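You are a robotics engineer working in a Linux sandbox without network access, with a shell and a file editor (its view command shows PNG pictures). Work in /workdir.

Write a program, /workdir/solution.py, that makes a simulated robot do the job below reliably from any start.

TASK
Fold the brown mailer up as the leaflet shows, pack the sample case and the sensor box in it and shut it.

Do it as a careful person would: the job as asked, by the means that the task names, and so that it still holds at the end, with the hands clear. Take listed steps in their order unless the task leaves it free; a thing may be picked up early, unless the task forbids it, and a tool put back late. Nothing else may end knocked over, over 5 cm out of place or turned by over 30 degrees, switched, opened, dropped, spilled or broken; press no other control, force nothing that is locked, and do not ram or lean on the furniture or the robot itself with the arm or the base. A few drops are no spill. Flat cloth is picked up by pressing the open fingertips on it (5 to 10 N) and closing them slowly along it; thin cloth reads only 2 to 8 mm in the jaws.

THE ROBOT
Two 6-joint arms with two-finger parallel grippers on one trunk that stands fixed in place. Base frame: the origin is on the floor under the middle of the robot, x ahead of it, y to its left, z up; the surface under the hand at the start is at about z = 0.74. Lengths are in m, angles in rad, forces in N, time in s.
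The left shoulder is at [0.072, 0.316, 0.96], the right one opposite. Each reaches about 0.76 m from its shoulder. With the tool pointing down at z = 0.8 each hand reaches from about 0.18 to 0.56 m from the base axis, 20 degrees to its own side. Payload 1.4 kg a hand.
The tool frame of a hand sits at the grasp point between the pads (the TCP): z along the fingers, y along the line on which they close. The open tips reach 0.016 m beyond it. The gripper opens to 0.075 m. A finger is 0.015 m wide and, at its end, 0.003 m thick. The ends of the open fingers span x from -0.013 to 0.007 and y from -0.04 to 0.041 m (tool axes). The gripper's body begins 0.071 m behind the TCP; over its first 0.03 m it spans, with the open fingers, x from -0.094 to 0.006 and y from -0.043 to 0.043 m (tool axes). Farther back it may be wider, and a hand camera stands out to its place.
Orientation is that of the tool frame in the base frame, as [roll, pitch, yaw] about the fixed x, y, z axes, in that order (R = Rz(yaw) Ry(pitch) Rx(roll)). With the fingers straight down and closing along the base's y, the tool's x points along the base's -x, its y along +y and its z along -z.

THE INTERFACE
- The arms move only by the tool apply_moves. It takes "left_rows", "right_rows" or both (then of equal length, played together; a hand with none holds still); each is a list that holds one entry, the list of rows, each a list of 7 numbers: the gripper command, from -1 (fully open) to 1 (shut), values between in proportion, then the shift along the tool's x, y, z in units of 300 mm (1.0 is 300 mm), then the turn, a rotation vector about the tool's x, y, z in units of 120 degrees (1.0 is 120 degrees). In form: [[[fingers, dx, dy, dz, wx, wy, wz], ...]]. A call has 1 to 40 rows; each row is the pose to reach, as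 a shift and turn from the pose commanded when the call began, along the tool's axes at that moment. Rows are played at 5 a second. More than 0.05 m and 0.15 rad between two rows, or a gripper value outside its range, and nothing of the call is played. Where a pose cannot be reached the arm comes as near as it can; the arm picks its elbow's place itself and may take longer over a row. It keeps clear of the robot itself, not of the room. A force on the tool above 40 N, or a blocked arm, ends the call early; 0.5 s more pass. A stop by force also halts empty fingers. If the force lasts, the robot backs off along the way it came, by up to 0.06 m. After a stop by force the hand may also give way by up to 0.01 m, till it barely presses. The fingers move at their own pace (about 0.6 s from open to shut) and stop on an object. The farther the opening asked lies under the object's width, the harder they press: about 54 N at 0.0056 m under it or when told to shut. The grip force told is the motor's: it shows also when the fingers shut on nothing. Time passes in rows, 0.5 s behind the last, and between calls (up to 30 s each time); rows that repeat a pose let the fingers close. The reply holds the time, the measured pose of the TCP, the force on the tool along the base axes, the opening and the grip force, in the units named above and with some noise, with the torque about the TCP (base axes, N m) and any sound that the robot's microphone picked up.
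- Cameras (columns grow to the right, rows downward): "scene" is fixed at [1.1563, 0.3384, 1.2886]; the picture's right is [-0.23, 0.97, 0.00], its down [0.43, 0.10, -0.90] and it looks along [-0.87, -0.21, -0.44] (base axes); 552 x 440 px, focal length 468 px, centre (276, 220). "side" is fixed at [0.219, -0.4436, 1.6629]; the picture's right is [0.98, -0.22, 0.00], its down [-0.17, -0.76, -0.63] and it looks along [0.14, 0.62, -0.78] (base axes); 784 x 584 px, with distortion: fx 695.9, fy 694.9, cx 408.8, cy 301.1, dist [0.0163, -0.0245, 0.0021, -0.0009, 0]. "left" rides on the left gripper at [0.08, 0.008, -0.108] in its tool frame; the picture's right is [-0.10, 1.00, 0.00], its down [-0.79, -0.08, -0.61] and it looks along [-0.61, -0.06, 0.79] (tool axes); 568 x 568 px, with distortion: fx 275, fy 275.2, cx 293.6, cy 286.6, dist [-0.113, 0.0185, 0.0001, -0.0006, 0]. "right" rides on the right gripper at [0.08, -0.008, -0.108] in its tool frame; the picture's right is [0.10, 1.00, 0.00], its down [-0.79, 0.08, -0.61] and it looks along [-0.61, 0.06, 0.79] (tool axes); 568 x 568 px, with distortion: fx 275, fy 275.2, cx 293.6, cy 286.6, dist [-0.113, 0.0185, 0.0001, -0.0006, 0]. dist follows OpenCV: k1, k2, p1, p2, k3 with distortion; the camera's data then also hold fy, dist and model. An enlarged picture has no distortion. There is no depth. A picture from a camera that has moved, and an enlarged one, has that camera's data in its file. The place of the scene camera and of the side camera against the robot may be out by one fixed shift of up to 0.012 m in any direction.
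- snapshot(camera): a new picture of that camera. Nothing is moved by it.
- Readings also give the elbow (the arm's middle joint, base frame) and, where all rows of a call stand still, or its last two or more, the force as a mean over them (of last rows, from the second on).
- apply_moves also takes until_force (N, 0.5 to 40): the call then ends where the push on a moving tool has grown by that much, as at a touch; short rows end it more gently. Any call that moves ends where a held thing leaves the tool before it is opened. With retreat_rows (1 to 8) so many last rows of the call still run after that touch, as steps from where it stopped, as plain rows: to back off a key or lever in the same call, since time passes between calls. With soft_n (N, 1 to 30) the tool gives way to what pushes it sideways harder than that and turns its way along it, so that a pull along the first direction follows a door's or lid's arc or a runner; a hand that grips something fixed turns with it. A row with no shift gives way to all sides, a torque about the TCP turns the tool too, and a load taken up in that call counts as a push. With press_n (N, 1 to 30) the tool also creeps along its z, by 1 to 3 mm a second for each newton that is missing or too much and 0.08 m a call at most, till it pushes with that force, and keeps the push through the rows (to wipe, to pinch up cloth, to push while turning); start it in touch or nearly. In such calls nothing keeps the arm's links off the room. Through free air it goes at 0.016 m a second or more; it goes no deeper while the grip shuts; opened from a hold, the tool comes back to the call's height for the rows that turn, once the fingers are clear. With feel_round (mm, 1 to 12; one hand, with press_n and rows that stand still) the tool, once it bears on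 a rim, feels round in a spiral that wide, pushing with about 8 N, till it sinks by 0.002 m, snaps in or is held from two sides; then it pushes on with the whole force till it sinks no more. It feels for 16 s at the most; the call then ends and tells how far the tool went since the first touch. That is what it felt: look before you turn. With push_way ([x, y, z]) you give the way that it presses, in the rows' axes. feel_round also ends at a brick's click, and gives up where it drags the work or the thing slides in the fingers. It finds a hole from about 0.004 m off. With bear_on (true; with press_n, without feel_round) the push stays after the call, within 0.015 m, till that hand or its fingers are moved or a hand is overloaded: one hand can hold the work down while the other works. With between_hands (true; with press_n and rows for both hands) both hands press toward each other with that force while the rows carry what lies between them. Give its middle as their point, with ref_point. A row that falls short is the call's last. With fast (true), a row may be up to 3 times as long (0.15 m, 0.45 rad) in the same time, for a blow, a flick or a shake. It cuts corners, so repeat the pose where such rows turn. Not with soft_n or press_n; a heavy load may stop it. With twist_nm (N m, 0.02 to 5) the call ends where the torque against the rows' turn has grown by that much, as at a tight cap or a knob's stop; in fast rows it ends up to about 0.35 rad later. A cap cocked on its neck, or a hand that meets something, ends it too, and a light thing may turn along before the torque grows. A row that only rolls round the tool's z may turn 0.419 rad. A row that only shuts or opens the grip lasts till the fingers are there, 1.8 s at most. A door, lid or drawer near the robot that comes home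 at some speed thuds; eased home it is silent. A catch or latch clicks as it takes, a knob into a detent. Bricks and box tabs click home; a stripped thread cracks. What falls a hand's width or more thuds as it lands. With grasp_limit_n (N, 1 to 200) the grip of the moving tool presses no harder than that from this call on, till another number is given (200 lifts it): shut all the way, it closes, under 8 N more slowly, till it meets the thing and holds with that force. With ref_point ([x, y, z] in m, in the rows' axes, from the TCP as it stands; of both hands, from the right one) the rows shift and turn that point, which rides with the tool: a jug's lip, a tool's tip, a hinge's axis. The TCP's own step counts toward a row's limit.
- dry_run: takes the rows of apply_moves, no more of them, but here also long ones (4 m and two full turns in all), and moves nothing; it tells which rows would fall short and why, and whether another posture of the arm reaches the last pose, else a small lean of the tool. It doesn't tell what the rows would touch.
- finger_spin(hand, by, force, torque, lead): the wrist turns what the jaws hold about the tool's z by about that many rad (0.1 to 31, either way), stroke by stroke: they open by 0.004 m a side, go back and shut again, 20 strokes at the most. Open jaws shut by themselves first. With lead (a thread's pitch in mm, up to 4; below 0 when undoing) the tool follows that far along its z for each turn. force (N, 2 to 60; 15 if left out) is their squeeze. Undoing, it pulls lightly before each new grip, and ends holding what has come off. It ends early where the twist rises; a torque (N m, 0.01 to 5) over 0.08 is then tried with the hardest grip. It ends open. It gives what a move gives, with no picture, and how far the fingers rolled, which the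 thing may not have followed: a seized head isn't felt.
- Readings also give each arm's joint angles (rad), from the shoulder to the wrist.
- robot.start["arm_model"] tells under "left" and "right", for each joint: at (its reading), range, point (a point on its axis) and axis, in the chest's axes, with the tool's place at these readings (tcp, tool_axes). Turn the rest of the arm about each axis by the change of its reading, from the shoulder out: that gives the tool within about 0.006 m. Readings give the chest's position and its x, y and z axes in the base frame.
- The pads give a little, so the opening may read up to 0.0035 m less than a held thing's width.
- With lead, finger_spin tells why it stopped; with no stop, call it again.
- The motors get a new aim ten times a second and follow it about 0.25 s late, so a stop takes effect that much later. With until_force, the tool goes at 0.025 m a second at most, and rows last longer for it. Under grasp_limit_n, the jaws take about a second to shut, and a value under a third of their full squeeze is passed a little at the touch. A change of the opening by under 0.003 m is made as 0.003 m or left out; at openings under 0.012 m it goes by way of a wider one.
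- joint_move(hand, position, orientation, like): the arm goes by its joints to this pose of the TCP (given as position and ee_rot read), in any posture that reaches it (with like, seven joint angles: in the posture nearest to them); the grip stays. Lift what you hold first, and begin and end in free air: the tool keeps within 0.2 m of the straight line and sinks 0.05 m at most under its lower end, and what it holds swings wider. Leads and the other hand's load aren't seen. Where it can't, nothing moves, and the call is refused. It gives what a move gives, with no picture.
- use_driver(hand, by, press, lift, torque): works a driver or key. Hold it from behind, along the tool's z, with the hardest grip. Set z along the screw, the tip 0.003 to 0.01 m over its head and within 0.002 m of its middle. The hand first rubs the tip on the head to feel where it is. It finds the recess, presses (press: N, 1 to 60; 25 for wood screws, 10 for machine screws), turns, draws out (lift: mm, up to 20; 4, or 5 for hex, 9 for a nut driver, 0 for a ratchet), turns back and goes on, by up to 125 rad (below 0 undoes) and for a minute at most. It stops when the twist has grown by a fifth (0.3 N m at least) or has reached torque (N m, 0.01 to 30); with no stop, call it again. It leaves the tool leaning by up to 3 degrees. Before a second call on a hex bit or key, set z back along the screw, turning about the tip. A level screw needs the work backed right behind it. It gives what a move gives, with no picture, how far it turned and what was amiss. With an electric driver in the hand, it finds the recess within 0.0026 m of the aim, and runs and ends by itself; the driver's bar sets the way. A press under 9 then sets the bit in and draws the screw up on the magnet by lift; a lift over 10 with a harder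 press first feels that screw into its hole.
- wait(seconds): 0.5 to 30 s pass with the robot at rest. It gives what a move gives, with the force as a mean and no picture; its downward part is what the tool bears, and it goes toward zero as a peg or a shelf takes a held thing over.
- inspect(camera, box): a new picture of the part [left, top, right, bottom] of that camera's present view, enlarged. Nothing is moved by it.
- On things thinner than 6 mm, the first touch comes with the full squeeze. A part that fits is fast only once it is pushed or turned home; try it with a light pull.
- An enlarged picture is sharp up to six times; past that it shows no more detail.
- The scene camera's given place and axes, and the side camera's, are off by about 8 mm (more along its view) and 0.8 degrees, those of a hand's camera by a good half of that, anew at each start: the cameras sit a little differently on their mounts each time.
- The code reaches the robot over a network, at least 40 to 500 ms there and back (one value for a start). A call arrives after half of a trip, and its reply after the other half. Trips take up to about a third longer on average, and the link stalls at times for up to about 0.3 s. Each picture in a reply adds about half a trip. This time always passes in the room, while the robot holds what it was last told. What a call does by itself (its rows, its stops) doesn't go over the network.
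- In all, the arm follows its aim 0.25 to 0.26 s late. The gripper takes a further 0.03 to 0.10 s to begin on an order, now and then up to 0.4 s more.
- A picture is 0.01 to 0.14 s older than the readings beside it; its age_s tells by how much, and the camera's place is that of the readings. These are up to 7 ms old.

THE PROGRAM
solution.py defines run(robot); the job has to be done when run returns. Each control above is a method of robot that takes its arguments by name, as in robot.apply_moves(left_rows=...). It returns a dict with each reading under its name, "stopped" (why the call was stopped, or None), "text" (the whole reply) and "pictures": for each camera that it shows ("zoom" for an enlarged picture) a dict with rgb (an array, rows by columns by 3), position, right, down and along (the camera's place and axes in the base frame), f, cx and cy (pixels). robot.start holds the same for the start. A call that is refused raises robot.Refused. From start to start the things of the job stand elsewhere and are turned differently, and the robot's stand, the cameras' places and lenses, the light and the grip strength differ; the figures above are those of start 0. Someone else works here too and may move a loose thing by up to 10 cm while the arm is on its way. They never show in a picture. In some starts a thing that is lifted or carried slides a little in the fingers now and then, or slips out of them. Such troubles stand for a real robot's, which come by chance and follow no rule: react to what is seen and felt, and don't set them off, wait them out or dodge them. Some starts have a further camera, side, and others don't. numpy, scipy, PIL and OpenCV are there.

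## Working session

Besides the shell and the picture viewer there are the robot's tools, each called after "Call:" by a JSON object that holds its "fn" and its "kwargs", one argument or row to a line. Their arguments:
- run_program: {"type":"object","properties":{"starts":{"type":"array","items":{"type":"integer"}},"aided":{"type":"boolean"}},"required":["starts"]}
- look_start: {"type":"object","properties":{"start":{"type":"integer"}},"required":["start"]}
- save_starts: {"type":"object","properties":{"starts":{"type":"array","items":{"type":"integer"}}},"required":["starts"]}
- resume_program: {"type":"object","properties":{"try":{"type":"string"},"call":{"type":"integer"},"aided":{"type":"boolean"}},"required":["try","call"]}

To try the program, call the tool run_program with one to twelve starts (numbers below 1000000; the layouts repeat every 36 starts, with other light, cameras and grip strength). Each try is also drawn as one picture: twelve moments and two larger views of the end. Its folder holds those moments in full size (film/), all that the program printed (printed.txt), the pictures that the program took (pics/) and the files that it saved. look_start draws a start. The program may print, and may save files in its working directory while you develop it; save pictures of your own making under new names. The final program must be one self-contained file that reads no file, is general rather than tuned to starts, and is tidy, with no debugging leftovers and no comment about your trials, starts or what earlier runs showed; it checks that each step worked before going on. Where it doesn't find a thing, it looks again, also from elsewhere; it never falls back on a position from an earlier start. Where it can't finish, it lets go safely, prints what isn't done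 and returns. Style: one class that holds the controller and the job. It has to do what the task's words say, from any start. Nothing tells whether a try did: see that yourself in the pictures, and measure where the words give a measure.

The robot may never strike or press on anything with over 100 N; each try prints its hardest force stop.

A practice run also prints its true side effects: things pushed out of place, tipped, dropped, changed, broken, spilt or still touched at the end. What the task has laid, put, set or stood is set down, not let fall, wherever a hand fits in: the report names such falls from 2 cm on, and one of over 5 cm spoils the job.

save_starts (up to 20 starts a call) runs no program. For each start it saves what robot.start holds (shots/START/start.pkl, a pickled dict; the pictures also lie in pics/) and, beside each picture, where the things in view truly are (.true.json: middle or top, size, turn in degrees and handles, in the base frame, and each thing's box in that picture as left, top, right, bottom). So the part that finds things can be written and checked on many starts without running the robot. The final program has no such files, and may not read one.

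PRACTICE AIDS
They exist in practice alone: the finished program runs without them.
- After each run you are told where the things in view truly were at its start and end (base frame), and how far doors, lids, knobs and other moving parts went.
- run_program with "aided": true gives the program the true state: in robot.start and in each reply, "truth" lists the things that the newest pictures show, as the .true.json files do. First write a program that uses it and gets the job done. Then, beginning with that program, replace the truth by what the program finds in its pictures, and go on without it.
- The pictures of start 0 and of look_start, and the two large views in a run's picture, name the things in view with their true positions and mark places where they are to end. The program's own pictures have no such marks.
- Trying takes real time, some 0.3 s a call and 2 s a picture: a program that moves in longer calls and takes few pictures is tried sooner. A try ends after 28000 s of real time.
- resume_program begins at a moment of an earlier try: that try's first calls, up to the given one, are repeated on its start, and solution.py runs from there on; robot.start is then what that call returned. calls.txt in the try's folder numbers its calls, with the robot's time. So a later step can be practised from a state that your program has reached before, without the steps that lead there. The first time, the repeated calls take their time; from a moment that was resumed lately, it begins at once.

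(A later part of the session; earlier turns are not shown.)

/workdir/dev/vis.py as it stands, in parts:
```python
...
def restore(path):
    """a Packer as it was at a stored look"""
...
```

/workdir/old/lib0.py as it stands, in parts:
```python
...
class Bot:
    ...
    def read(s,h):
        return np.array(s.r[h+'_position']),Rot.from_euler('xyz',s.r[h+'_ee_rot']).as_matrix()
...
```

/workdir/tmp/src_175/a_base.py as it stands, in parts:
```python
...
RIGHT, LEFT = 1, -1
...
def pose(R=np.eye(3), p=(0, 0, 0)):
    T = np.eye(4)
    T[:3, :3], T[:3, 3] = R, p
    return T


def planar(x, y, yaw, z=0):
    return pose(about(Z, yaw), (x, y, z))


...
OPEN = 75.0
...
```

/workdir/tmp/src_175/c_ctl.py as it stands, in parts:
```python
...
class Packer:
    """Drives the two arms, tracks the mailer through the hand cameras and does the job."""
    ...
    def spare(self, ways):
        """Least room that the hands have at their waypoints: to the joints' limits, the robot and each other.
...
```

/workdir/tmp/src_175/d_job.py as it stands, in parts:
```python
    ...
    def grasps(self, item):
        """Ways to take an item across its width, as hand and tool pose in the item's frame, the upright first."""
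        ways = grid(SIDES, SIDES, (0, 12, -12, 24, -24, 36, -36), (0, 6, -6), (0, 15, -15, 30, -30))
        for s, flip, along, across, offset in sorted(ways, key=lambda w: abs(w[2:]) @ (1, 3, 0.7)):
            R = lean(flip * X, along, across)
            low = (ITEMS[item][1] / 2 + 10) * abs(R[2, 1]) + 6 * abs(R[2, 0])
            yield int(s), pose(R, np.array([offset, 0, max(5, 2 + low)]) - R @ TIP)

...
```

View /workdir/runs/175_start280/film.png

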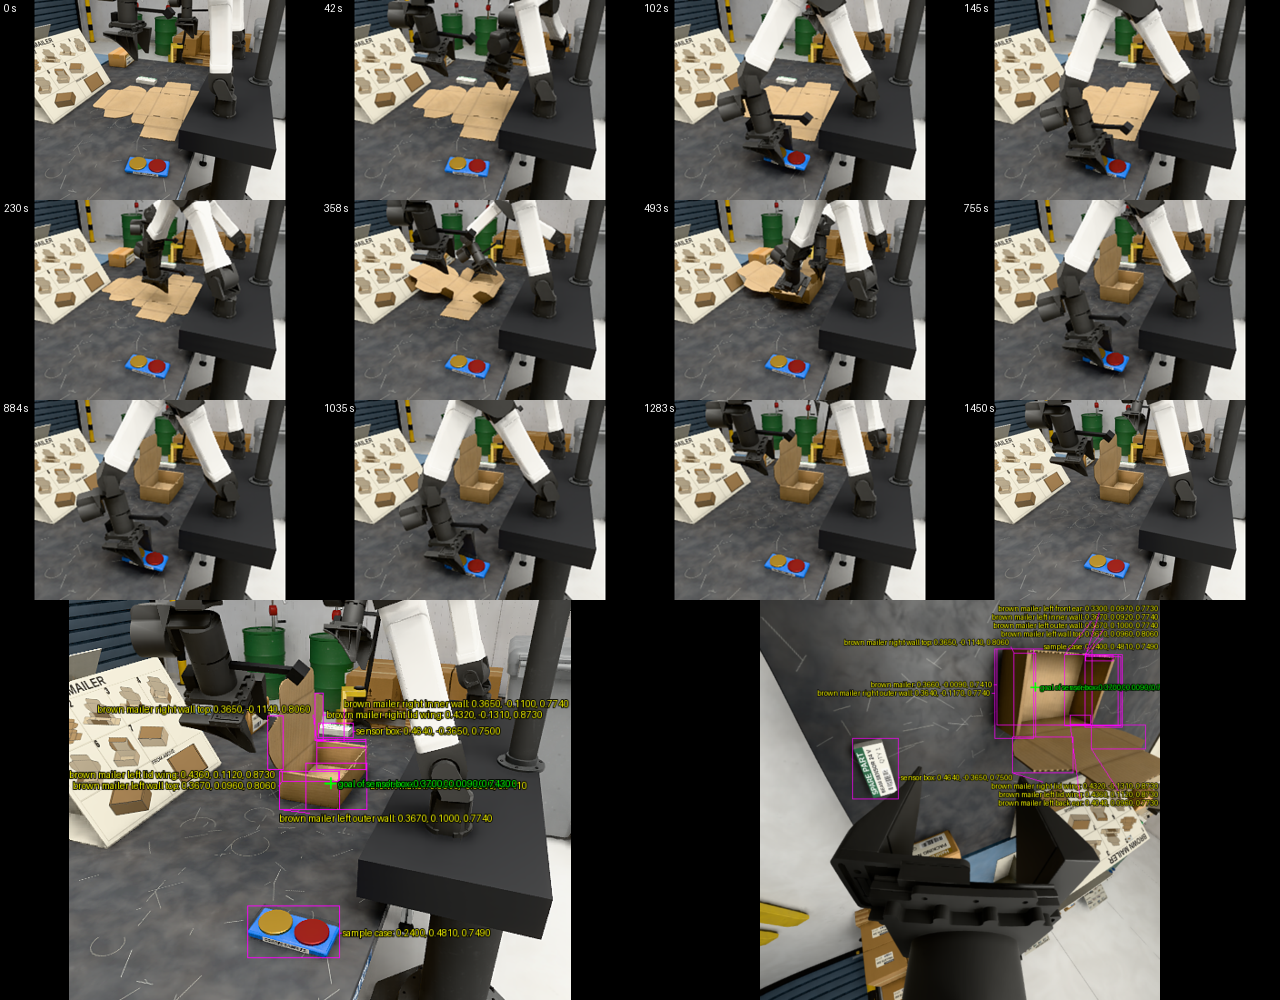

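```bash
cd /workdir; cmp solution.py tmp/final_175.py && echo same; wc -l src/*.py; cat src/d_job.py
```

```text
same
   357 src/a_base.py
   284 src/b_see.py
   518 src/c_ctl.py
   320 src/d_job.py
   294 src/e_fold.py
   312 src/e_walls.py
   144 src/f_pack.py
   190 src/g_shut.py
     3 src/z_end.py
  2422 total
    # ------------------------------------------------------------ finding things

    def attempt(self, what, act, tries=4):
        """Do a step, and after a mishap let go, find the mailer again and repeat it."""
        for tried in range(tries):
            try:
                if tried:
                    self.let_go()
                    self.find_mailer()
                return act()
            except RuntimeError as mishap:
                self.mishap(mishap)
                if tried == tries - 1:
                    raise
                print(f'Trying again to {what}: {mishap}.')

    def let_go(self):
        """Set down what is carried, open the fingers a little, draw both hands back and take them out of the way."""
        if self.load:
            self.lift(95)
            self.park()
        for s in SIDES:
            if self.headroom(s, *self.by(s)) < 60:
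                self.grip(s, max(self.gap[s], min(self.read_gap(s) + 14, OPEN)), push=NO_PUSH, grasp_limit_n=200)
                self.go(s, self.by(s, (0, 0, 15), back=50))
        for s in sorted(SIDES, key=lambda t: self.route(t, *self.rest(t, self.gap[t]))[1]):
            self.retire(s)

    def overview(self, sides=SIDES, aside=0):
        """Pictures of the whole table."""
        pictures = []
        for s in sides:
            for eye, target, roll in (((330, -400, 380), (470, -500, 0), -40), ((270, -300, 380), (380, -350, 0), 40),
                                      ((330, -200, 380), (470, 100, 0), 40), ((330, -200, 380), (470, -50, 0), -40)):
                eye, target = np.multiply(eye, (1, s, 1)), np.multiply(target, (1, s, 1))
                self.travel(s, self.viewpoint(s, eye - aside * (X / 2 + Z), target, s * roll))
                pictures.append(self.shoot(s))
            self.retire(s)
        return pictures

    def search(self, thing, pictures, middle, spread):
        table = cv2.morphologyEx(self.table, cv2.MORPH_CLOSE, np.ones((19, 19), 'u1')) if thing in ITEMS else None
        return hunt(self.views(pictures), marks(thing, self.scene), middle, spread, table)

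    def sight(self, s, *guesses, picture=None):
        """Look, and insist that the mailer is seen."""
        seen = self.look(s, *guesses, picture=picture)
        if seen['mailer'] < 0.47:
            raise RuntimeError('the mailer is not where it was')
        return seen

    def find_mailer(self):
        """Look the table over, and find where the mailer has got to and how it is folded."""
        for aside, spread in ((0, (160, 160, 60)), (60, (250, 450, 180))):
            pictures, state, cov = self.overview(aside=aside), self.state.copy(), self.cov.copy()
            place, _ = self.search('mailer', pictures, self.value('mailer'), spread)
            self.refold(pictures, [self.value('mailer'), place])
            pictures = self.clearest(pictures, self.box)[:3]
            if np.mean([self.look(picture['hand'], picture=picture)['mailer'] for picture in pictures]) > 0.55:
                return
            self.state, self.cov = state, cov
        raise RuntimeError('cannot find the mailer')

    def clearest(self, pictures, box):
        """Pictures in the order of how much they show of the blank at a pose."""
        outline = carried(box, OUTLINE)
        return sorted(pictures, key=lambda picture: -shade(self.views([picture]), 'card', outline)[1].sum())

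    def survey(self):
        """Find the flat blank, the items, and the free part of the table."""
        self.let_go()
        pictures = [picture for s in SIDES for picture in self.find_blank(s)]
        self.table = table_map(self.views(pictures), self.box)
        x, y, _ = TABLE_CELLS.transpose(2, 0, 1)
        self.depth = min(x[(self.table < 8) & (abs(y) < 150) & (x > 600)], default=900) + 4
        self.note('depth',self.depth)
        for item in ITEMS:
            self.find_item(item, pictures)

    def find_blank(self, s):
        """Find the flat blank with a hand whose flaws are not known yet, and learn them roughly."""
        for aside in (0, 40, 80):
            pictures, state, cov = self.overview([s], aside), self.state.copy(), self.cov.copy()
            place, _ = self.search('blank', pictures, (420, 50, 0), (260, 400, 180))
            self.believe('mailer', place, (30, 30, 5))
            shares = [self.look(s, picture=picture)['mailer'] for picture in self.clearest(pictures, self.box)]
            if min(shares[:2]) > 0.6:
                self.attempt('measure the hands against the blank', lambda: self.calibrate(s))
                return pictures
            self.state, self.cov = state, cov
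        raise RuntimeError('cannot find the mailer')

    def calibrate(self, s):
        """Look at the flat blank in varied postures, to learn where the hand and its camera truly are."""
        rng, middle, offers = np.random.default_rng(), carried(self.box, (0, 60, 0)), []
        for _ in range(3000):
            R = lean(np.r_[polar(rng.uniform(0, 360)), 0], rng.uniform(-35, 5), -s * rng.uniform(-10, 40))
            sight = R @ unit(TIP - self.mount[s][:3, 3] + 15 * X)
            T = pose(R, middle - sight * rng.uniform(230, 330) - R @ self.mount[s][:3, 3])
            if self.spare({s: [(T, OPEN)]}) > 24 and self.headroom(s, T, OPEN) > 30:
                offers.append((T, inverse(s, T)))
            if len(offers) == 50:
                break
        visited, pictures = [self.joints(s)], []
        while len(pictures) < min(8, len(offers)):
            T, q = max(offers, key=lambda offer: np.linalg.norm(offer[1] - visited, axis=1).min())
            self.travel(s, (T, OPEN))
            visited.append(q)
            pictures.append(self.shoot(s))
            self.sight(s, picture=pictures[-1])
            if len(pictures) >= 3 and self.find_fingertips(s, pictures):
                self.note('calibrated',len(pictures))
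                return self.retire(s)
        raise RuntimeError('the fingertips did not show')

    def find_item(self, item, pictures=()):
        for aside in (None, 0, 40, 80)[not pictures:]:
            pictures = pictures if aside is None else self.overview(aside=aside)
            place, score = self.search(item, pictures, (480, 50, 0), (350, 680, 180))
            self.note(item,place,score)
            if score > 0.55:
                return self.believe(item, (*place, 0), (6, 6, 6, 0.01))
        raise RuntimeError('cannot find the ' + item)

    # ------------------------------------------------------------ handling the items

    def grasps(self, item):
        """Ways to take an item across its width, as hand and tool pose in the item's frame, the upright first."""
        ways = grid(SIDES, SIDES, (0, 12, -12, 24, -24, 36, -36), (0, 6, -6), (0, 15, -15, 30, -30))
        for s, flip, along, across, offset in sorted(ways, key=lambda w: abs(w[2:]) @ (1, 3, 0.7)):
            R = lean(flip * X, along, across)
            low = (ITEMS[item][1] / 2 + 10) * abs(R[2, 1]) + 6 * abs(R[2, 0])
            yield int(s), pose(R, np.array([offset, 0, max(5, 2 + low)]) - R @ TIP)

    def grasp(self, item, upright=False):
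        """The best grasp within reach for an item where it lies, or None."""
        place = planar(*self.value(item))
        for s, hold in self.grasps(item):
            if upright and hold[2, 2] > -0.999:
                return None
            if all(self.reachable(s, pose(p=z * Z) @ place @ hold, OPEN, 18) for z in (0, 45)):
                return s, hold
        return None

    def still_there(self, s, item):
        """Look at an item from close by; if it has been moved, find it again."""
        before = self.value(item)
        self.doubt(item, (5, 5, 4, 0))
        if (self.look(s)[item] or 0) > 0.6:
            return np.linalg.norm(self.value(item) - before) < 12
        place, score = self.search(item, [self.shoot(s)], before[:3], (130, 130, 180))
        self.note(item,'near',place,score)
        self.believe(item, (*place, 0), (6, 6, 6, 0.01)) if score > 0.55 else self.find_item(item)
        return False

    def rake(self, item):
        """Draw an item that lies too far off nearer, with the shut fingertips pressed on its top."""
        def room(pull):
            corners = footprint(item, pose(p=pull) @ planar(*place))
            return min(20, from_things(np.c_[corners, np.zeros((6, 2))], placed(self.scene))[:len(PANELS)].min())

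        def raking(tilt, roll):
            R = lean(about(Z, roll) @ home, *tilt * home[:2])
            return [(pose(R, top + shift - R @ TIP), 0) for shift in (40 * Z, 0, pull)]

        place = self.value(item)
        top = np.r_[place[:2], ITEMS[item][2] + 4]
        s = min(SIDES, key=lambda t: np.linalg.norm(SHOULDER[t] - top))
        home = unit((SHOULDER[s] - top) * (1, 1, 0))
        pull = max((100 * about(Z, turn) @ home for turn in (0, 20, -20, 40, -40)), key=room)
        ways = itertools.starmap(raking, itertools.product((25, 35, 45, 55, 65), (90, -90)))
        way = self.choose(ways, lambda way: {s: way})
        if way is None:
            raise RuntimeError(f'the {item} is out of reach')
        self.travel(s, way[0])
        if self.still_there(s, item):
            shift = pose(p=(self.value(item) - place)[:3] * (1, 1, 0))
            self.bear_down(s, (shift @ way[1][0], 0), 4)
            self.go(s, (shift @ way[2][0], 0), step=7)
            self.rep(s,'raked')
            self.ease_off(s)
            self.believe(item, self.value(item) + np.r_[pull, 0], (10, 10, 10, 0.01))
            self.still_there(s, item)

    def pick(self, item, upright=False):
        """Grasp an item; the load is then the hand, the item and the tool's pose in the item's frame."""
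        for _ in range(6):
            way = self.grasp(item, upright) or self.grasp(item)
            if way is None:
                self.rake(item)
                continue
            s, hold = way
            if self.headroom(-s, *self.by(-s)) < 60:
                self.retire(-s)
            self.travel(s, (pose(p=45 * Z) @ planar(*self.value(item)) @ hold, OPEN))
            if self.still_there(s, item) and self.reachable(s, planar(*self.value(item)) @ hold, OPEN, 9):
                T = planar(*self.value(item)) @ hold
                self.go(s, (pose(p=28 * Z) @ T, OPEN), (T, OPEN), step=7, hold=2)
                self.grip(s, 0, hold=6, grasp_limit_n=12)
                self.rep(s,'grasp')
                if self.holds(s, item):
                    self.load = s, item, hold
                    return self.forget(item)
                self.grip(s, OPEN, grasp_limit_n=200)
                self.go(s, self.by(s, (0, 0, 45)))
        raise RuntimeError('cannot grasp the ' + item)

    def holds(self, s, item):
        return abs(self.read_gap(s) - ITEMS[item][1]) < 6

    def carry(self, *way, **options):
        s, item, _ = self.load
        self.go(s, *[(T, 0) for T in way], **options)
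        if not self.holds(s, item):
            self.unload(OPEN)
            self.go(s, self.by(s, (0, 0, 60)))
            self.retire(s)
            self.find_item(item)
            raise RuntimeError(f'the {item} slipped out')

    def lift(self, height):
        """Bring the load straight up or down to a height above the table."""
        s, _, hold = self.load
        self.carry(pose(p=(height - (self.aim(s) @ np.linalg.inv(hold))[2, 3]) * Z) @ self.aim(s), step=10)

    def unload(self, gap):
        self.grip(self.load[0], gap, hold=4, push=NO_PUSH, grasp_limit_n=200)
        self.load = None

    def slide_plan(self, goal):
        """Poses of the blank on its way to a goal; a long turn is made where the table has most room."""
        now = self.value('mailer')
        turn = wrapped(goal[2] - now[2])
        start, end = (carried(planar(*place), PIVOT)[:2] for place in (now, goal))
        stops = [np.r_[start, now[2]], np.r_[end, now[2] + turn]]
        if abs(turn) > 35:
            middle = min(end[0], self.depth - 295), end[1]
            first = min(np.linalg.norm(middle - start) / 5, abs(turn) - 30) * np.sign(turn)
            stops[1:1] = np.r_[middle, now[2] + first], np.r_[middle, now[2] + turn - 25 * np.sign(turn)]
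        path = [stops[0], *[p for a, b in zip(stops[:-1], stops[1:])
                            for p in np.linspace(a, b, int(abs((b - a) / (25, 25, 7)).max()) + 2)[1:]]]
        return [planar(*place) @ pose(p=-PIVOT) for place in path]

    def spare_place(self, item):
        """A function that tells how far a place for an item is from the mailer's way and from the table's edge."""
        outline = np.vstack([OUTLINE, grid((-200, 200), (-95, 95), [0])])
        swept = np.vstack([carried(T, outline)[:, :2] for T in self.slide_plan((self.flat_x, 0, -90))]
                          + [grid(range(260, 500, 20), (-265, 265))])

        def spare(place):
            corners = footprint(item, planar(*place))
            return np.linalg.norm(swept[:, None] - corners, axis=2).min(), sample(self.table, table_cell(corners)).min()

        return spare

    def swing(self, s, start, end):
        """Tool poses from one to another, turning the way that the wrist allows, without a dip."""
        way = [forward(s, q)[0] for q in np.linspace(inverse(s, start), inverse(s, end), 7)]
        return [pose(T[:3, :3], p) for T, p in zip(way, np.linspace(start[:3, 3], end[:3, 3], 7))]

    def park(self):
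        """Set the lifted load down out of the mailer's way, where it can be taken with an upright hand."""
        s, item, hold = self.load
        here = self.aim(s)
        up = pose(p=(here @ np.linalg.inv(hold))[2, 3] * Z)
        places = grid(range(240, 600, 20), -s * np.arange(240, 560, 15), range(0, 360, 30))
        room = np.array([*map(self.spare_place(item), places)])
        far = np.linalg.norm(places[:, :2] - SHOULDER[s][:2], axis=1)
        merit = np.minimum(np.minimum(room[:, 0], 3 * room[:, 1] - 30), 65) - np.maximum(far - 420, 0) / 2
        turned = abs(wrapped(places[:, 2] - flat(here @ np.linalg.inv(hold))[2]))
        merit -= np.linalg.norm(places[:, :2] - here[:2, 3], axis=1) / 40 + turned / 30
        for place in places[np.argsort(-merit)]:
            T = planar(*place) @ hold
            if self.reachable(s, T, 50) and all(self.reachable(s, P, 50) for P in self.swing(s, here, up @ T)[2::2]):
                break
        self.note('park',place)
        self.carry(*self.swing(s, here, up @ T))
        self.carry(pose(p=-Z) @ T, step=5)
        self.unload(OPEN)
        self.believe(item, (*place, 0), (6, 6, 6, 0.01))
        self.go(s, self.by(s, (0, 0, 60)))
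        if (self.look(s)[item] or 0) < 0.5:
            self.find_item(item)
        self.retire(s)

    def clear_away(self):
        for least, item in itertools.product((35, 15), ITEMS):
            if self.spare_place(item)(self.value(item))[0] < least or not self.grasp(item, upright=True):
                self.pick(item)
                self.lift(30)
                self.park()

    @property
    def flat_x(self):
        """How far from the robot the flat blank is worked on: its lid must stay short of what stands behind."""
        return max(np.clip(self.depth - 332, 325, 390), self.depth - 440)

    @property
    def standoff(self):
        """How much farther off the mailer must lie because the right hand reads nearer to the robot than it is."""
        T = pose(lean(-Y, -25, -15), (280, -80, 35))
        true, read = (from_body(RIGHT, balls(RIGHT, posture(RIGHT, T), OPEN)) for posture in (inverse, self.readings))
        return np.clip(true - read + self.caution - 12, 0, 30)

    @property
    def wall_x(self):
        """How far from the robot the front wall is raised."""
        return max(390 + self.standoff, self.flat_x)

    @property
    def tray_x(self):
        """How far from the robot the side walls are rolled: the floor must lie wholly on the table."""
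        return max(365 + self.standoff, self.depth - 464)

    @property
    def lid_x(self):
        """How far from the robot the lid is shut."""
        return 410 + self.standoff
```

```bash
cd /workdir; cat src/f_pack.py; cat tmp/lv.py; cat dev/final.sh dev/mk.sh
```

```text
    # ------------------------------------------------------------ packing

    def place_tray(self, x):
        """If the folded mailer has been shifted, take it between the two hands and slide it back."""
        def beside(s, off):
            return self.at((s * (111 + off), -15, 22), lean(camera, s * tilt), 0)

        for _ in range(4):
            if self.lies_at(x, 4):
                return
            poses = self.toward(x, 8)
            for count, tilt, camera in itertools.product((8, 5, 3), (30, 15, 45), (-Y, Y)):
                ways = {s: [beside(s, 35), *self.along([beside(s, 0), beside(s, 35)], 2 * [poses[count - 1]])]
                        for s in SIDES}
                if self.spare(ways) > 12:
                    break
            else:
                raise RuntimeError('the mailer is out of reach')
            self.approach({s: self.shifted(beside(s, 35), 30 * Z) for s in SIDES})
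            self.move({s: [beside(s, 30)] for s in SIDES}, hold=0)
            self.move({s: [beside(s, 0)] for s in SIDES}, {s: -4 * s * X for s in SIDES}, step=5, late=True, hold=2)
            before = self.box
            self.haul({s: [beside(s, 0)] * count for s in SIDES}, poses[:count], step=8)
            self.peek(RIGHT,'slid')
            self.move({s: [beside(s, 35)] for s in SIDES}, dict.fromkeys(SIDES, NO_PUSH))
            self.move({s: [self.by(s, back=50)] for s in SIDES}, hold=0)
            for item in ITEMS:
                T = np.linalg.inv(before) @ planar(*self.value(item))
                if (abs(T[:2, 3]) < (108, 66)).all():
                    self.believe(item, (*flat(self.box @ T), CARD), (5, 5, 4, 0.01))
            for s in SIDES:
                self.retire(s)
                self.sight(s)
        raise RuntimeError('the mailer does not come into place')

    def spans(self, item):
        """The least and the greatest x and y of an item in the mailer's frame."""
        corners = footprint(item, np.linalg.inv(self.box) @ planar(*self.value(item)))
        return corners.min(0), corners.max(0)

    def put(self, item, x, y, spread):
        """Take an item to lie square on the mailer's floor, its middle at x, y."""
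        self.believe(item, (*flat(self.box @ planar(x, y, 0)), CARD), (*spread, 0.01))

    def inside(self, item):
        low, high = self.spans(item)
        return (low > (-103, -68)).all() and (high < (103, 68)).all()

    def check_tray(self, s):
        """Look into the mailer from above, and find again any item that should be there and isn't seen."""
        items = [item for item in ITEMS if self.inside(item)]
        self.travel(s, self.at((25 * s, -35, 105), lean(s * X, 5 * s, -18), OPEN))
        self.doubt('mailer', NUDGED / 2)
        for item in items:
            self.doubt(item, (3, 3, 3, 0))
        seen = self.sight(s)
        for item in items:
            if (seen[item] or 0) < 0.5:
                self.find_item(item)

    def lay(self, item, front, tilt, middle):
        """Lay an item in the mailer with its front edge first, the hand leaning clear of the lid."""
        self.pick(item, upright=True)
        self.lift(30)
        s, _, hold = self.load
        if hold[2, 2] > -0.999:
            return self.park()
        turned = planar(0, ITEMS[item][1] / 2, 0 if s * hold[0, 0] > 0 else 180) @ hold
        x = np.clip(middle + (item == 'sensor box') * 6 * s - turned[0, 3], -14, 14)

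        def tilted(z, ahead=0, aside=0):
            return self.box @ pose(about(X, tilt), (x + aside * s, front - ahead, CARD + z)) @ turned

        self.carry(*self.swing(s, self.aim(s), tilted(30, front + 45, 250)))
        self.carry(tilted(88, front + 45, 225), tilted(88, front + 30), tilted(60, 6), tilted(24))
        self.settle(s, (1, 1, 0))
        self.carry(tilted(1), step=4, push=-Z)
        self.rep(s,'down')
        self.unload(ITEMS[item][1] + 6)
        self.put(item, x, front + ITEMS[item][1] / 2, (4, 4, 3))
        self.go(s, self.by(s, (0, -8, 46)), self.by(s, (0, -25, 100)), step=10, hold=0)
        self.check_tray(s)

    def nudge(self, s, item, back):
        """Push an item in the mailer toward the front wall, till its far edge is at y = back."""
        (left, _), (right, now) = self.spans(item)

        def behind(y, z):
            return self.at((np.clip((left + right) / 2, -25, 25), y, z), lean(s * X, 8 * s, -18), 0)

        self.go(s, behind(now - 10, 90), behind(now + 5, 50), behind(now + 13, 25), step=15)
        self.settle(s, (1, 1, 0))
        self.go(s, behind(now + 13, 11), behind(back + 7, 11), step=4, hold=2)
        self.settle(s, (0, 1, 0))
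        self.rep(s,'nudged')
        self.put(item, (left + right) / 2, back - ITEMS[item][1] / 2, (3, 5, 4))
        self.go(s, behind(back + 12, 40), behind(back - 10, 100), hold=0)
        self.check_tray(s)

    def draw_back(self, item):
        """Drag an item in the mailer away from the front wall, with the shut fingertips pressed on its top."""
        (left, front), (right, back) = self.spans(item)

        def above(y, z):
            return self.at(((left + right) / 2, (front + back) / 2 + y, CARD + ITEMS[item][2] + z), lean(-X, 0, -12), 0)

        self.retire(RIGHT)
        self.travel(LEFT, above(-20, 90))
        self.go(LEFT, above(0, 40), above(5, 14), step=15)
        self.settle(LEFT, (1, 1, 0))
        self.go(LEFT, above(5, 4), step=4, push=-3 * Z, hold=2)
        self.go(LEFT, above(20, 4), step=3, push=(0, 1.5, -3), hold=2)
        self.rep(LEFT,'drawn')
        self.put(item, (left + right) / 2, (front + back) / 2 + 10, (3, 7, 4))
        self.go(LEFT, above(15, 40), above(-10, 90), push=NO_PUSH, hold=0)
        self.doubt('mailer', NUDGED)
        self.check_tray(LEFT)

    def stow(self, item, front, tilt, middle=0, back=68):
        for _ in range(6):
            if not self.inside(item):
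                self.lay(item, front, tilt, middle)
            elif self.spans(item)[1][1] > back + 6:
                self.nudge(LEFT, item, back)
            else:
                self.note(item,*self.spans(item))
                return
        raise RuntimeError(f'the {item} does not come to lie in its place')

    def pack(self):
        """The sample case goes in front and the sensor box behind it, both clear of where the flaps will go."""
        self.place_tray(self.tray_x + 5)
        if not self.inside('sensor box') or not self.inside('sample case'):
            self.retire(RIGHT)
            self.stow('sample case', -25, 10, back=3)
            self.retire(LEFT)
            self.stow('sensor box', 15.5, 20, np.mean(self.spans('sample case'), 0)[0])
        for _ in range(3):
            self.note('case',*self.spans('sample case'))
            if self.spans('sample case')[0][1] < -53:
                self.draw_back('sample case')
        if not all(map(self.inside, ITEMS)):
            raise RuntimeError('the things are not both in the mailer')
import glob,re
exec(''.join(open(f).read() for f in sorted(glob.glob('/workdir/src/[a-y]_*.py')))); exec(open('/workdir/dev/vis.py').read())
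Packer.note=lambda *a:0; Packer.tell=False
for f in glob.glob('runs/173_start*/log.txt'):
    L=open(f).read().split('\n')
    for i,l in enumerate(L):
        if re.match(r'\d+ level l err.*gap 0',l):
            lk=[x for x in L[i-6:i] if ' look l' in x]
            fs=sorted(g for g in glob.glob(f.replace('log.txt','looks/*.pkl')) if int(g[-8:-4])<=int(lk[-1].split()[0]))
            best=None
            for g in fs[-8:]:
                b,h,p=restore(g)
                if 'after' in b.d: best=b
            b=best; b.state=b.d['after']; b.trim={s:np.zeros(3) for s in SIDES}; b.caution=4
            pinch=b.by_ear(('back ear',RIGHT),20); busy=[pinch(75),pinch(91,88)]
            for line in (-98,0):
                hold=b.holder(LEFT,busy,line=line)
                if hold is None: print(f[5:17],line,None); continue
                T=np.linalg.inv(b.box)@hold[0]; sc=b.scene.copy(); sc[SLOT['tilt']]=0; res=[]
                for a in (65,70,75,82):
                    sc[SLOT['back']]=a; res.append(round(from_things(balls(LEFT,inverse(LEFT,hold[0]),0),placed(sc))[[BODIES.index(n) for n in ('back','lid','flap')]].min()))
                print(f[5:17],line,'front %.0f tilt %.0f'%(b.value('front'),b.value('tilt')),carried(T,TIP).round(),T[:3,2].round(2),T[:3,0].round(2),res)
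python3 - <<'Q'
import glob,re
parts=[''.join(l for l in open(f) if not re.match(r'\s*self\.(note|rep|peek|tell|mishap)\b',l)).strip('\n') for f in sorted(glob.glob('/workdir/src/[a-z]_*.py'))]
text=parts[0]
for p in parts[1:]: text+=('\n\n' if p.startswith(' ') else '\n\n\n')+p
open('/workdir/solution.py','w').write(text+'\n')
Q
python3 -m py_compile solution.py && wc -l solution.py
# usage: sh dev/mk.sh "run/checkpoint" "stage()" ...
F=$1; shift
(echo "import os; os.environ['OMP_NUM_THREADS']=os.environ['OPENBLAS_NUM_THREADS']='1'"; cat src/[a-y]_*.py src/z_end.py dev/harness.py dev/exp.py) > solution.py
python3 - "$F" "$@" >> solution.py <<'Q'
import sys; print('FROM=%r; STAGES=%r'%(sys.argv[1],sys.argv[2:]))
Q
python3 -m py_compile solution.py
[ -n "$F" ] && python3 -c "import pickle;print('resume at call',pickle.load(open('/workdir/runs/$F.pkl','rb'))['n'])"
true
```

```bash
cd /workdir; ls runs/175_start280; cat runs/175_start280/printed.txt; cat dev/vis.py | head -40; grep -n "def reachable" -A12 src/c_ctl.py; grep -n "def spare" -A25 src/c_ctl.py; grep -n "def readings" -A14 src/*.py; grep -n "def slack" -A22 src/*.py
```

```text
calls.txt
film
film.png
pics
printed.txt
solution.py
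Trying again to pack the things: the sample case does not come to lie in its place.
Trying again to pack the things: the sample case does not come to lie in its place.
Trying again to pack the things: the sample case does not come to lie in its place.
Trying again to pack the things: the sample case does not come to lie in its place.
Stopped: the sample case does not come to lie in its place. Still to do: pack the things, shut the lid.
import json,glob,pickle,time,sys,os
os.environ.setdefault('OMP_NUM_THREADS','1')
from PIL import Image
np.set_printoptions(precision=2,suppress=True,linewidth=200)
def loadpic(path):
    c=json.load(open(path[:-4]+'.json')); c['rgb']=np.array(Image.open(path).convert('RGB')); return c
def campose(c): return pose(np.array([c['right'],c['down'],c['along']]).T,np.array(c['position'])*1e3-[0,0,TABLE])
def overlay(pic,cam,scene,k=1,col=None):
    im=pic['rgb'].copy(); im[pic['clear']<0.5]=im[pic['clear']<0.5]//2+np.array([0,0,60],'u1'); im=cv2.resize(im,None,fx=k,fy=k,interpolation=cv2.INTER_CUBIC)
    e,uv,n,w,bare=visible(pic,cam,scene)
    for p,b in zip(uv,bare): cv2.circle(im,tuple(np.rint(((p+.5)*k-.5)*16).astype(int)),int(14*max(1,k*0.7)),(0,255,0) if b else (0,80,255),-1,cv2.LINE_AA,4)
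    return im
def sheet(ims,cols,w=None,out='tmp/a.png'):
    if w: ims=[cv2.resize(i,(w,w*i.shape[0]//i.shape[1]),interpolation=cv2.INTER_AREA) for i in ims]
    ims=list(ims)+[ims[0]*0]*(-len(ims)%cols); Image.fromarray(np.vstack([np.hstack(ims[i:i+cols]) for i in range(0,len(ims),cols)])).save(out)
def hinge_name(n):
    n=n.replace('brown mailer ',''); s=1 if n.startswith('right') else -1
    for k,v in (('tuck flap','flap'),('wing',('wing',s)),('lid','lid'),('front ear',('front ear',s)),('back ear',('back ear',s)),('outer',('outer',s)),('top',('ridge',s)),('inner',('inner',s)),('front wall','front'),('back wall','back')):
        if k in n: return v
def truth_scene(things,scene=None):
    sc=np.full(SCENE_SIZE,np.nan) if scene is None else scene.copy()
    for t in things:
        c=np.array(t.get('centre',[0,0,0]))*1e3
        if t['name']=='brown mailer': sc[:3]=c[0],c[1],t['yaw']
        elif t['name'] in ITEMS: sc[SLOT[t['name']]]=c[0],c[1],t['yaw'],t['foot_top_z'][0]*1e3-TABLE
        elif 'now' in t: sc[SLOT[hinge_name(t['name'])]]=t['now']
    return sc
def upgraded(d):
    if 'joints' in d: d['motors']=d.pop('joints')
    if len(d['state'])<SCENE.stop: d['state']=np.r_[d['state'],0]; d['cov']=np.pad(d['cov'],(0,1)); d['cov'][-1,-1]=1e-4
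    return d
def restore(path):
    """a Packer as it was at a stored look"""
    d=upgraded(pickle.load(open(path,'rb'))); b=Packer.__new__(Packer)
    for k in('state','cov','sent','push','grey','motors','gap','heading','mount'): setattr(b,k,d[k])
    b.trim={s:np.zeros(3) for s in SIDES}; b.reply=d['reply']; h=d['h']; rgb=cv2.imdecode(d['jpg'],1)
    class R:
        def snapshot(camera): return {'pictures':{camera:dict(d['pic'],rgb=rgb)}}
    b.robot=R; b.d=d; return b,h,b.shoot(h)
152:    def reachable(self, s, T, gap, slack=12):
153-        return self.spare({s: [(T, gap)]}) > slack and self.room(s, T, gap) > 14
154-
155-    def choose(self, variants, ways, enough=24):
156-        """The first variant whose waypoints have room enough, else the roomiest, else None."""
157-        best, most = None, 6
158-        for variant in variants:
159-            spare = self.spare(ways(variant))
160-            if spare > most:
161-                best, most = variant, spare
162-            if most > enough:
163-                break
164-        self.note('choose',most) if most<15 and best is not None and self.tell else 0
126:    def spare(self, ways):
127-        """Least room that the hands have at their waypoints: to the joints' limits, the robot and each other.
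128-
129-        It is reckoned both for the arms as they truly stand and as the robot, which guards itself, reads them.
130-        """
131-        least = np.inf
132-        for posture, caution in ((inverse, 0), (self.readings, self.caution)):
133-            arms = {s: [] for s in SIDES}
134-            for s, way in ways.items():
135-                for T, gap in way:
136-                    q = posture(s, T)
137-                    arms[s].append(balls(s, q, gap))
138-                    least = min(least, 300 * leeway(q), from_body(s, arms[s][-1]) - caution)
139-                    if least < 0:
140-                        return least
141-            least = min([least, *itertools.starmap(from_arm, itertools.product(*arms.values()))])
142-        return least
143-
144-    def room(self, s, T, gap):
145-        """Least room between an arm at a tool pose and the rest of the robot, as it stands and as it reads."""
146-        rooms = []
147-        for q, other in ((inverse(s, T), self.joints(-s)), (self.readings(s, T), self.motors[-s])):
148-            arm = balls(s, q, gap)
149-            rooms += from_body(s, arm), from_arm(arm, balls(-s, other, self.gap[-s]))
150-        return min(rooms)
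151-
src/c_ctl.py:109:    def readings(self, s, T, heading=np.zeros(6), push=NO_PUSH):
src/c_ctl.py-110-        """The joint readings at which the tool truly has pose T."""
src/c_ctl.py-111-        asked = T
src/c_ctl.py-112-        for _ in range(2):
src/c_ctl.py-113-            q = inverse(s, asked)
src/c_ctl.py-114-            asked = forward(s, q)[0] @ np.linalg.inv(actual(s, self.state[FLAWS[s]], q, heading, push)) @ T
src/c_ctl.py-115-        return inverse(s, asked)
src/c_ctl.py-116-
src/c_ctl.py-117-    def bearable(self, s, T, push):
src/c_ctl.py-118-        """As much of a push as the motors may give at a tool pose, and the pose that they must aim at for it."""
src/c_ctl.py-119-        q = inverse(s, T)
src/c_ctl.py-120-        _, points, axes = forward(s, q)
src/c_ctl.py-121-        torque = torques(points, axes, T[:3, 3], push)
src/c_ctl.py-122-        give = np.linalg.norm(np.cross(axes, T[:3, 3] - points).T @ (torque / STIFFNESS))
src/c_ctl.py-123-        share = 1 / max(1, abs(torque).max() / MOST_TORQUE, give / MOST_GIVE)
src/c_ctl.py:223:    def slack(self, s):
src/c_ctl.py-224-        """Whether a hand that was sent far beyond what it presses on has stopped pressing."""
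src/c_ctl.py-225-        return (np.linalg.norm(self.push[s]) > 17 and np.linalg.norm(self.reply[NAME[s] + '_force']) < 10
src/c_ctl.py-226-                and np.linalg.norm(between(self.sent[s], self.read_pose(s))[:3]) > 60)
src/c_ctl.py-227-
src/c_ctl.py-228-    def play(self, rows, options):
src/c_ctl.py-229-        """Send poses as rows, split as the robot asks.
src/c_ctl.py-230-
src/c_ctl.py-231-        A call ends where the fingers come off something, or where the hand that only holds the work down is
src/c_ctl.py-232-        overloaded. That makes both hands go slack; they then go on, the overloaded one more gently.
src/c_ctl.py-233-        It also ends at a row that falls short; the rest is then sent anew.
src/c_ctl.py-234-        """
src/c_ctl.py-235-        rows, still = {s: list(way) for s, way in rows.items()}, set(SIDES) - set(rows)
src/c_ctl.py-236-        while rows[min(rows)]:
src/c_ctl.py-237-            here, poses, batch, done = dict(self.sent), {s: [] for s in rows}, {s: [] for s in rows}, []
src/c_ctl.py-238-            for k in range(len(rows[min(rows)])):
src/c_ctl.py-239-                legs = {s: between(here[s], way[k][0]) for s, way in rows.items()}
src/c_ctl.py-240-                n = int(max(max(np.linalg.norm(d[:3]) / 48, np.linalg.norm(d[3:]) / 0.145) for d in legs.values())) + 1
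src/c_ctl.py-241-                if len(done) + n > 40:
src/c_ctl.py-242-                    break
src/c_ctl.py-243-                done += [k] * (n - 1) + [k + 1]
src/c_ctl.py-244-                for s, way in rows.items():
src/c_ctl.py-245-                    for j in range(1, n + 1):
```

```bash
cd /workdir; ls runs | grep -E '^17[0-5]' | tr '\n' ' '; echo; tail -60 runs/175_start280/calls.txt | cut -c1-200; grep -n "def work" -A40 src/g_shut.py
```

```text
170_start263 170_start264 170_start265 170_start266 170_start267 170_start268 170_start269 170_start270 170_start271 170_start272 170_start273 170_start274 171_start269 172_start269 173_start263 173_start264 173_start266 173_start268 173_start269 174_start125 174_start263 174_start264 174_start269 175_start275 175_start276 175_start277 175_start278 175_start279 175_start280 175_start281 175_start282 175_start283 175_start284 175_start285 175_start286 
657 1335.1 s apply_moves
658 1335.2 s snapshot
659 1337.9 s apply_moves
660 1340.6 s apply_moves
661 1340.7 s snapshot
662 1343.5 s apply_moves
663 1347.0 s apply_moves
664 1348.6 s apply_moves
665 1351.7 s apply_moves
666 1353.9 s apply_moves
667 1355.7 s apply_moves
668 1357.1 s apply_moves
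669 1357.2 s snapshot
670 1359.9 s apply_moves
671 1362.6 s apply_moves
672 1362.7 s snapshot
673 1365.3 s apply_moves
674 1368.7 s apply_moves
675 1370.3 s apply_moves
676 1373.4 s apply_moves
677 1375.6 s apply_moves
678 1377.4 s apply_moves
679 1379.0 s apply_moves
680 1379.1 s snapshot
681 1381.8 s apply_moves
682 1384.5 s apply_moves
683 1384.5 s snapshot
684 1387.3 s apply_moves
685 1391.0 s apply_moves
686 1392.6 s apply_moves
687 1395.7 s apply_moves
688 1397.9 s apply_moves
689 1399.7 s apply_moves
690 1401.3 s apply_moves
691 1401.4 s snapshot
692 1404.1 s apply_moves
693 1407.0 s apply_moves
694 1407.0 s snapshot
695 1409.9 s apply_moves
696 1413.1 s apply_moves
697 1414.7 s apply_moves
698 1417.8 s apply_moves
699 1420.0 s apply_moves
700 1421.8 s apply_moves
701 1423.4 s apply_moves
702 1423.5 s snapshot
703 1426.2 s apply_moves
704 1428.9 s apply_moves
705 1429.0 s snapshot
706 1431.9 s apply_moves
707 1435.3 s apply_moves
708 1436.9 s apply_moves
709 1440.0 s apply_moves
710 1442.2 s apply_moves
711 1444.0 s apply_moves
712 1445.5 s apply_moves
713 1445.5 s snapshot
714 1448.2 s apply_moves
715 1449.3 s apply_moves
716 1450.3 s apply_moves
178:    def work(self):
179-        steps = [('find the things', self.survey, 1), ('clear the things out of the way', self.clear_away, 4),
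180-                 ('crease the blank', self.crease_blank, 6), ('fold the mailer up', self.fold_tray, 6),
181-                 ('pack the things', self.pack, 5), ('shut the lid', self.shut, 4)]
182-        try:
183-            while steps:
184-                self.attempt(*steps[0])
185-                del steps[0]
186-            print('The mailer is folded, packed and shut.')
187-        except (RuntimeError, self.robot.Refused) as mishap:
188-            print(f'Stopped: {mishap}. Still to do:', ', '.join(what for what, *_ in steps) + '.')
189-            with contextlib.suppress(RuntimeError, self.robot.Refused):
190-                self.let_go()
```

```bash
cd /workdir; cat > tmp/up.py <<'Q'
import glob,re
exec(''.join(open(f).read() for f in sorted(glob.glob('/workdir/src/[a-y]_*.py')))); exec(open('/workdir/dev/vis.py').read())
Packer.note=lambda *a:0; Packer.tell=False
for d in sorted(glob.glob('runs/17[34]_start*')):
    fs=sorted(glob.glob(d+'/looks/*.pkl'))
    if not fs: continue
    for g in fs[len(fs)*2//3:]:
        b,h,p=restore(g)
        if 'after' in b.d: break
    b.state=b.d['after']; b.caution=4
    out=[]
    for place in ((240,480,180),(240,465,180),(260,480,180),(240,480,150),(240,480,210),(280,450,180),(240,420,180)):
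        P=planar(*place); res={}
        for s,hold in b.grasps('sample case'):
            if s!=LEFT: continue
            up=hold[2,2]<=-0.999
            m=min(b.spare({s:[(pose(p=z*Z)@P@hold,OPEN)]}) for z in (0,45))
            if not up and 'up' in res: res.setdefault('done',1)
            k='up' if up and 'done' not in res else 'tilt'
            res[k]=max(res.get(k,-99),m)
            if k=='tilt' and m>30: break
        out.append('%d/%d'%(res['up'],res['tilt']))
    print(d,out)
Q
time python3 tmp/up.py; grep -n "caution" src/*.py
```

```text
runs/173_start263 ['13/33', '0/43', '22/37', '48/49', '-5/43', '27/45', '-5/40']
runs/173_start264 ['7/34', '-1/49', '21/38', '45/34', '3/34', '33/51', '-5/47']
runs/173_start266 ['13/42', '-1/36', '20/32', '48/46', '-8/38', '22/39', '-5/33']
runs/173_start268 ['14/33', '1/40', '24/36', '49/50', '-5/43', '26/42', '-5/36']
runs/173_start269 ['9/43', '-1/38', '18/31', '44/42', '-3/45', '24/41', '-5/36']
runs/174_start125 ['7/39', '-1/34', '14/39', '42/39', '-7/40', '20/37', '-5/32']
runs/174_start263 ['13/32', '0/42', '22/36', '48/48', '-6/42', '26/44', '-5/39']
runs/174_start264 ['5/32', '-1/47', '19/36', '44/33', '3/34', '31/49', '-5/47']
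runs/174_start269 ['9/42', '-1/37', '17/30', '44/42', '-4/44', '23/40', '-5/35']
src/c_ctl.py:26:        self.load, self.caution = None, 4
src/c_ctl.py:132:        for posture, caution in ((inverse, 0), (self.readings, self.caution)):
src/c_ctl.py:138:                    least = min(least, 300 * leeway(q), from_body(s, arms[s][-1]) - caution)
src/c_ctl.py:253:            self.caution = min(self.caution + 4 * ('would meet the robot' in text), 16)
src/d_job.py:303:        return np.clip(true - read + self.caution - 12, 0, 30)
real	0m4.264s
user	0m4.310s
sys	0m0.189s
```

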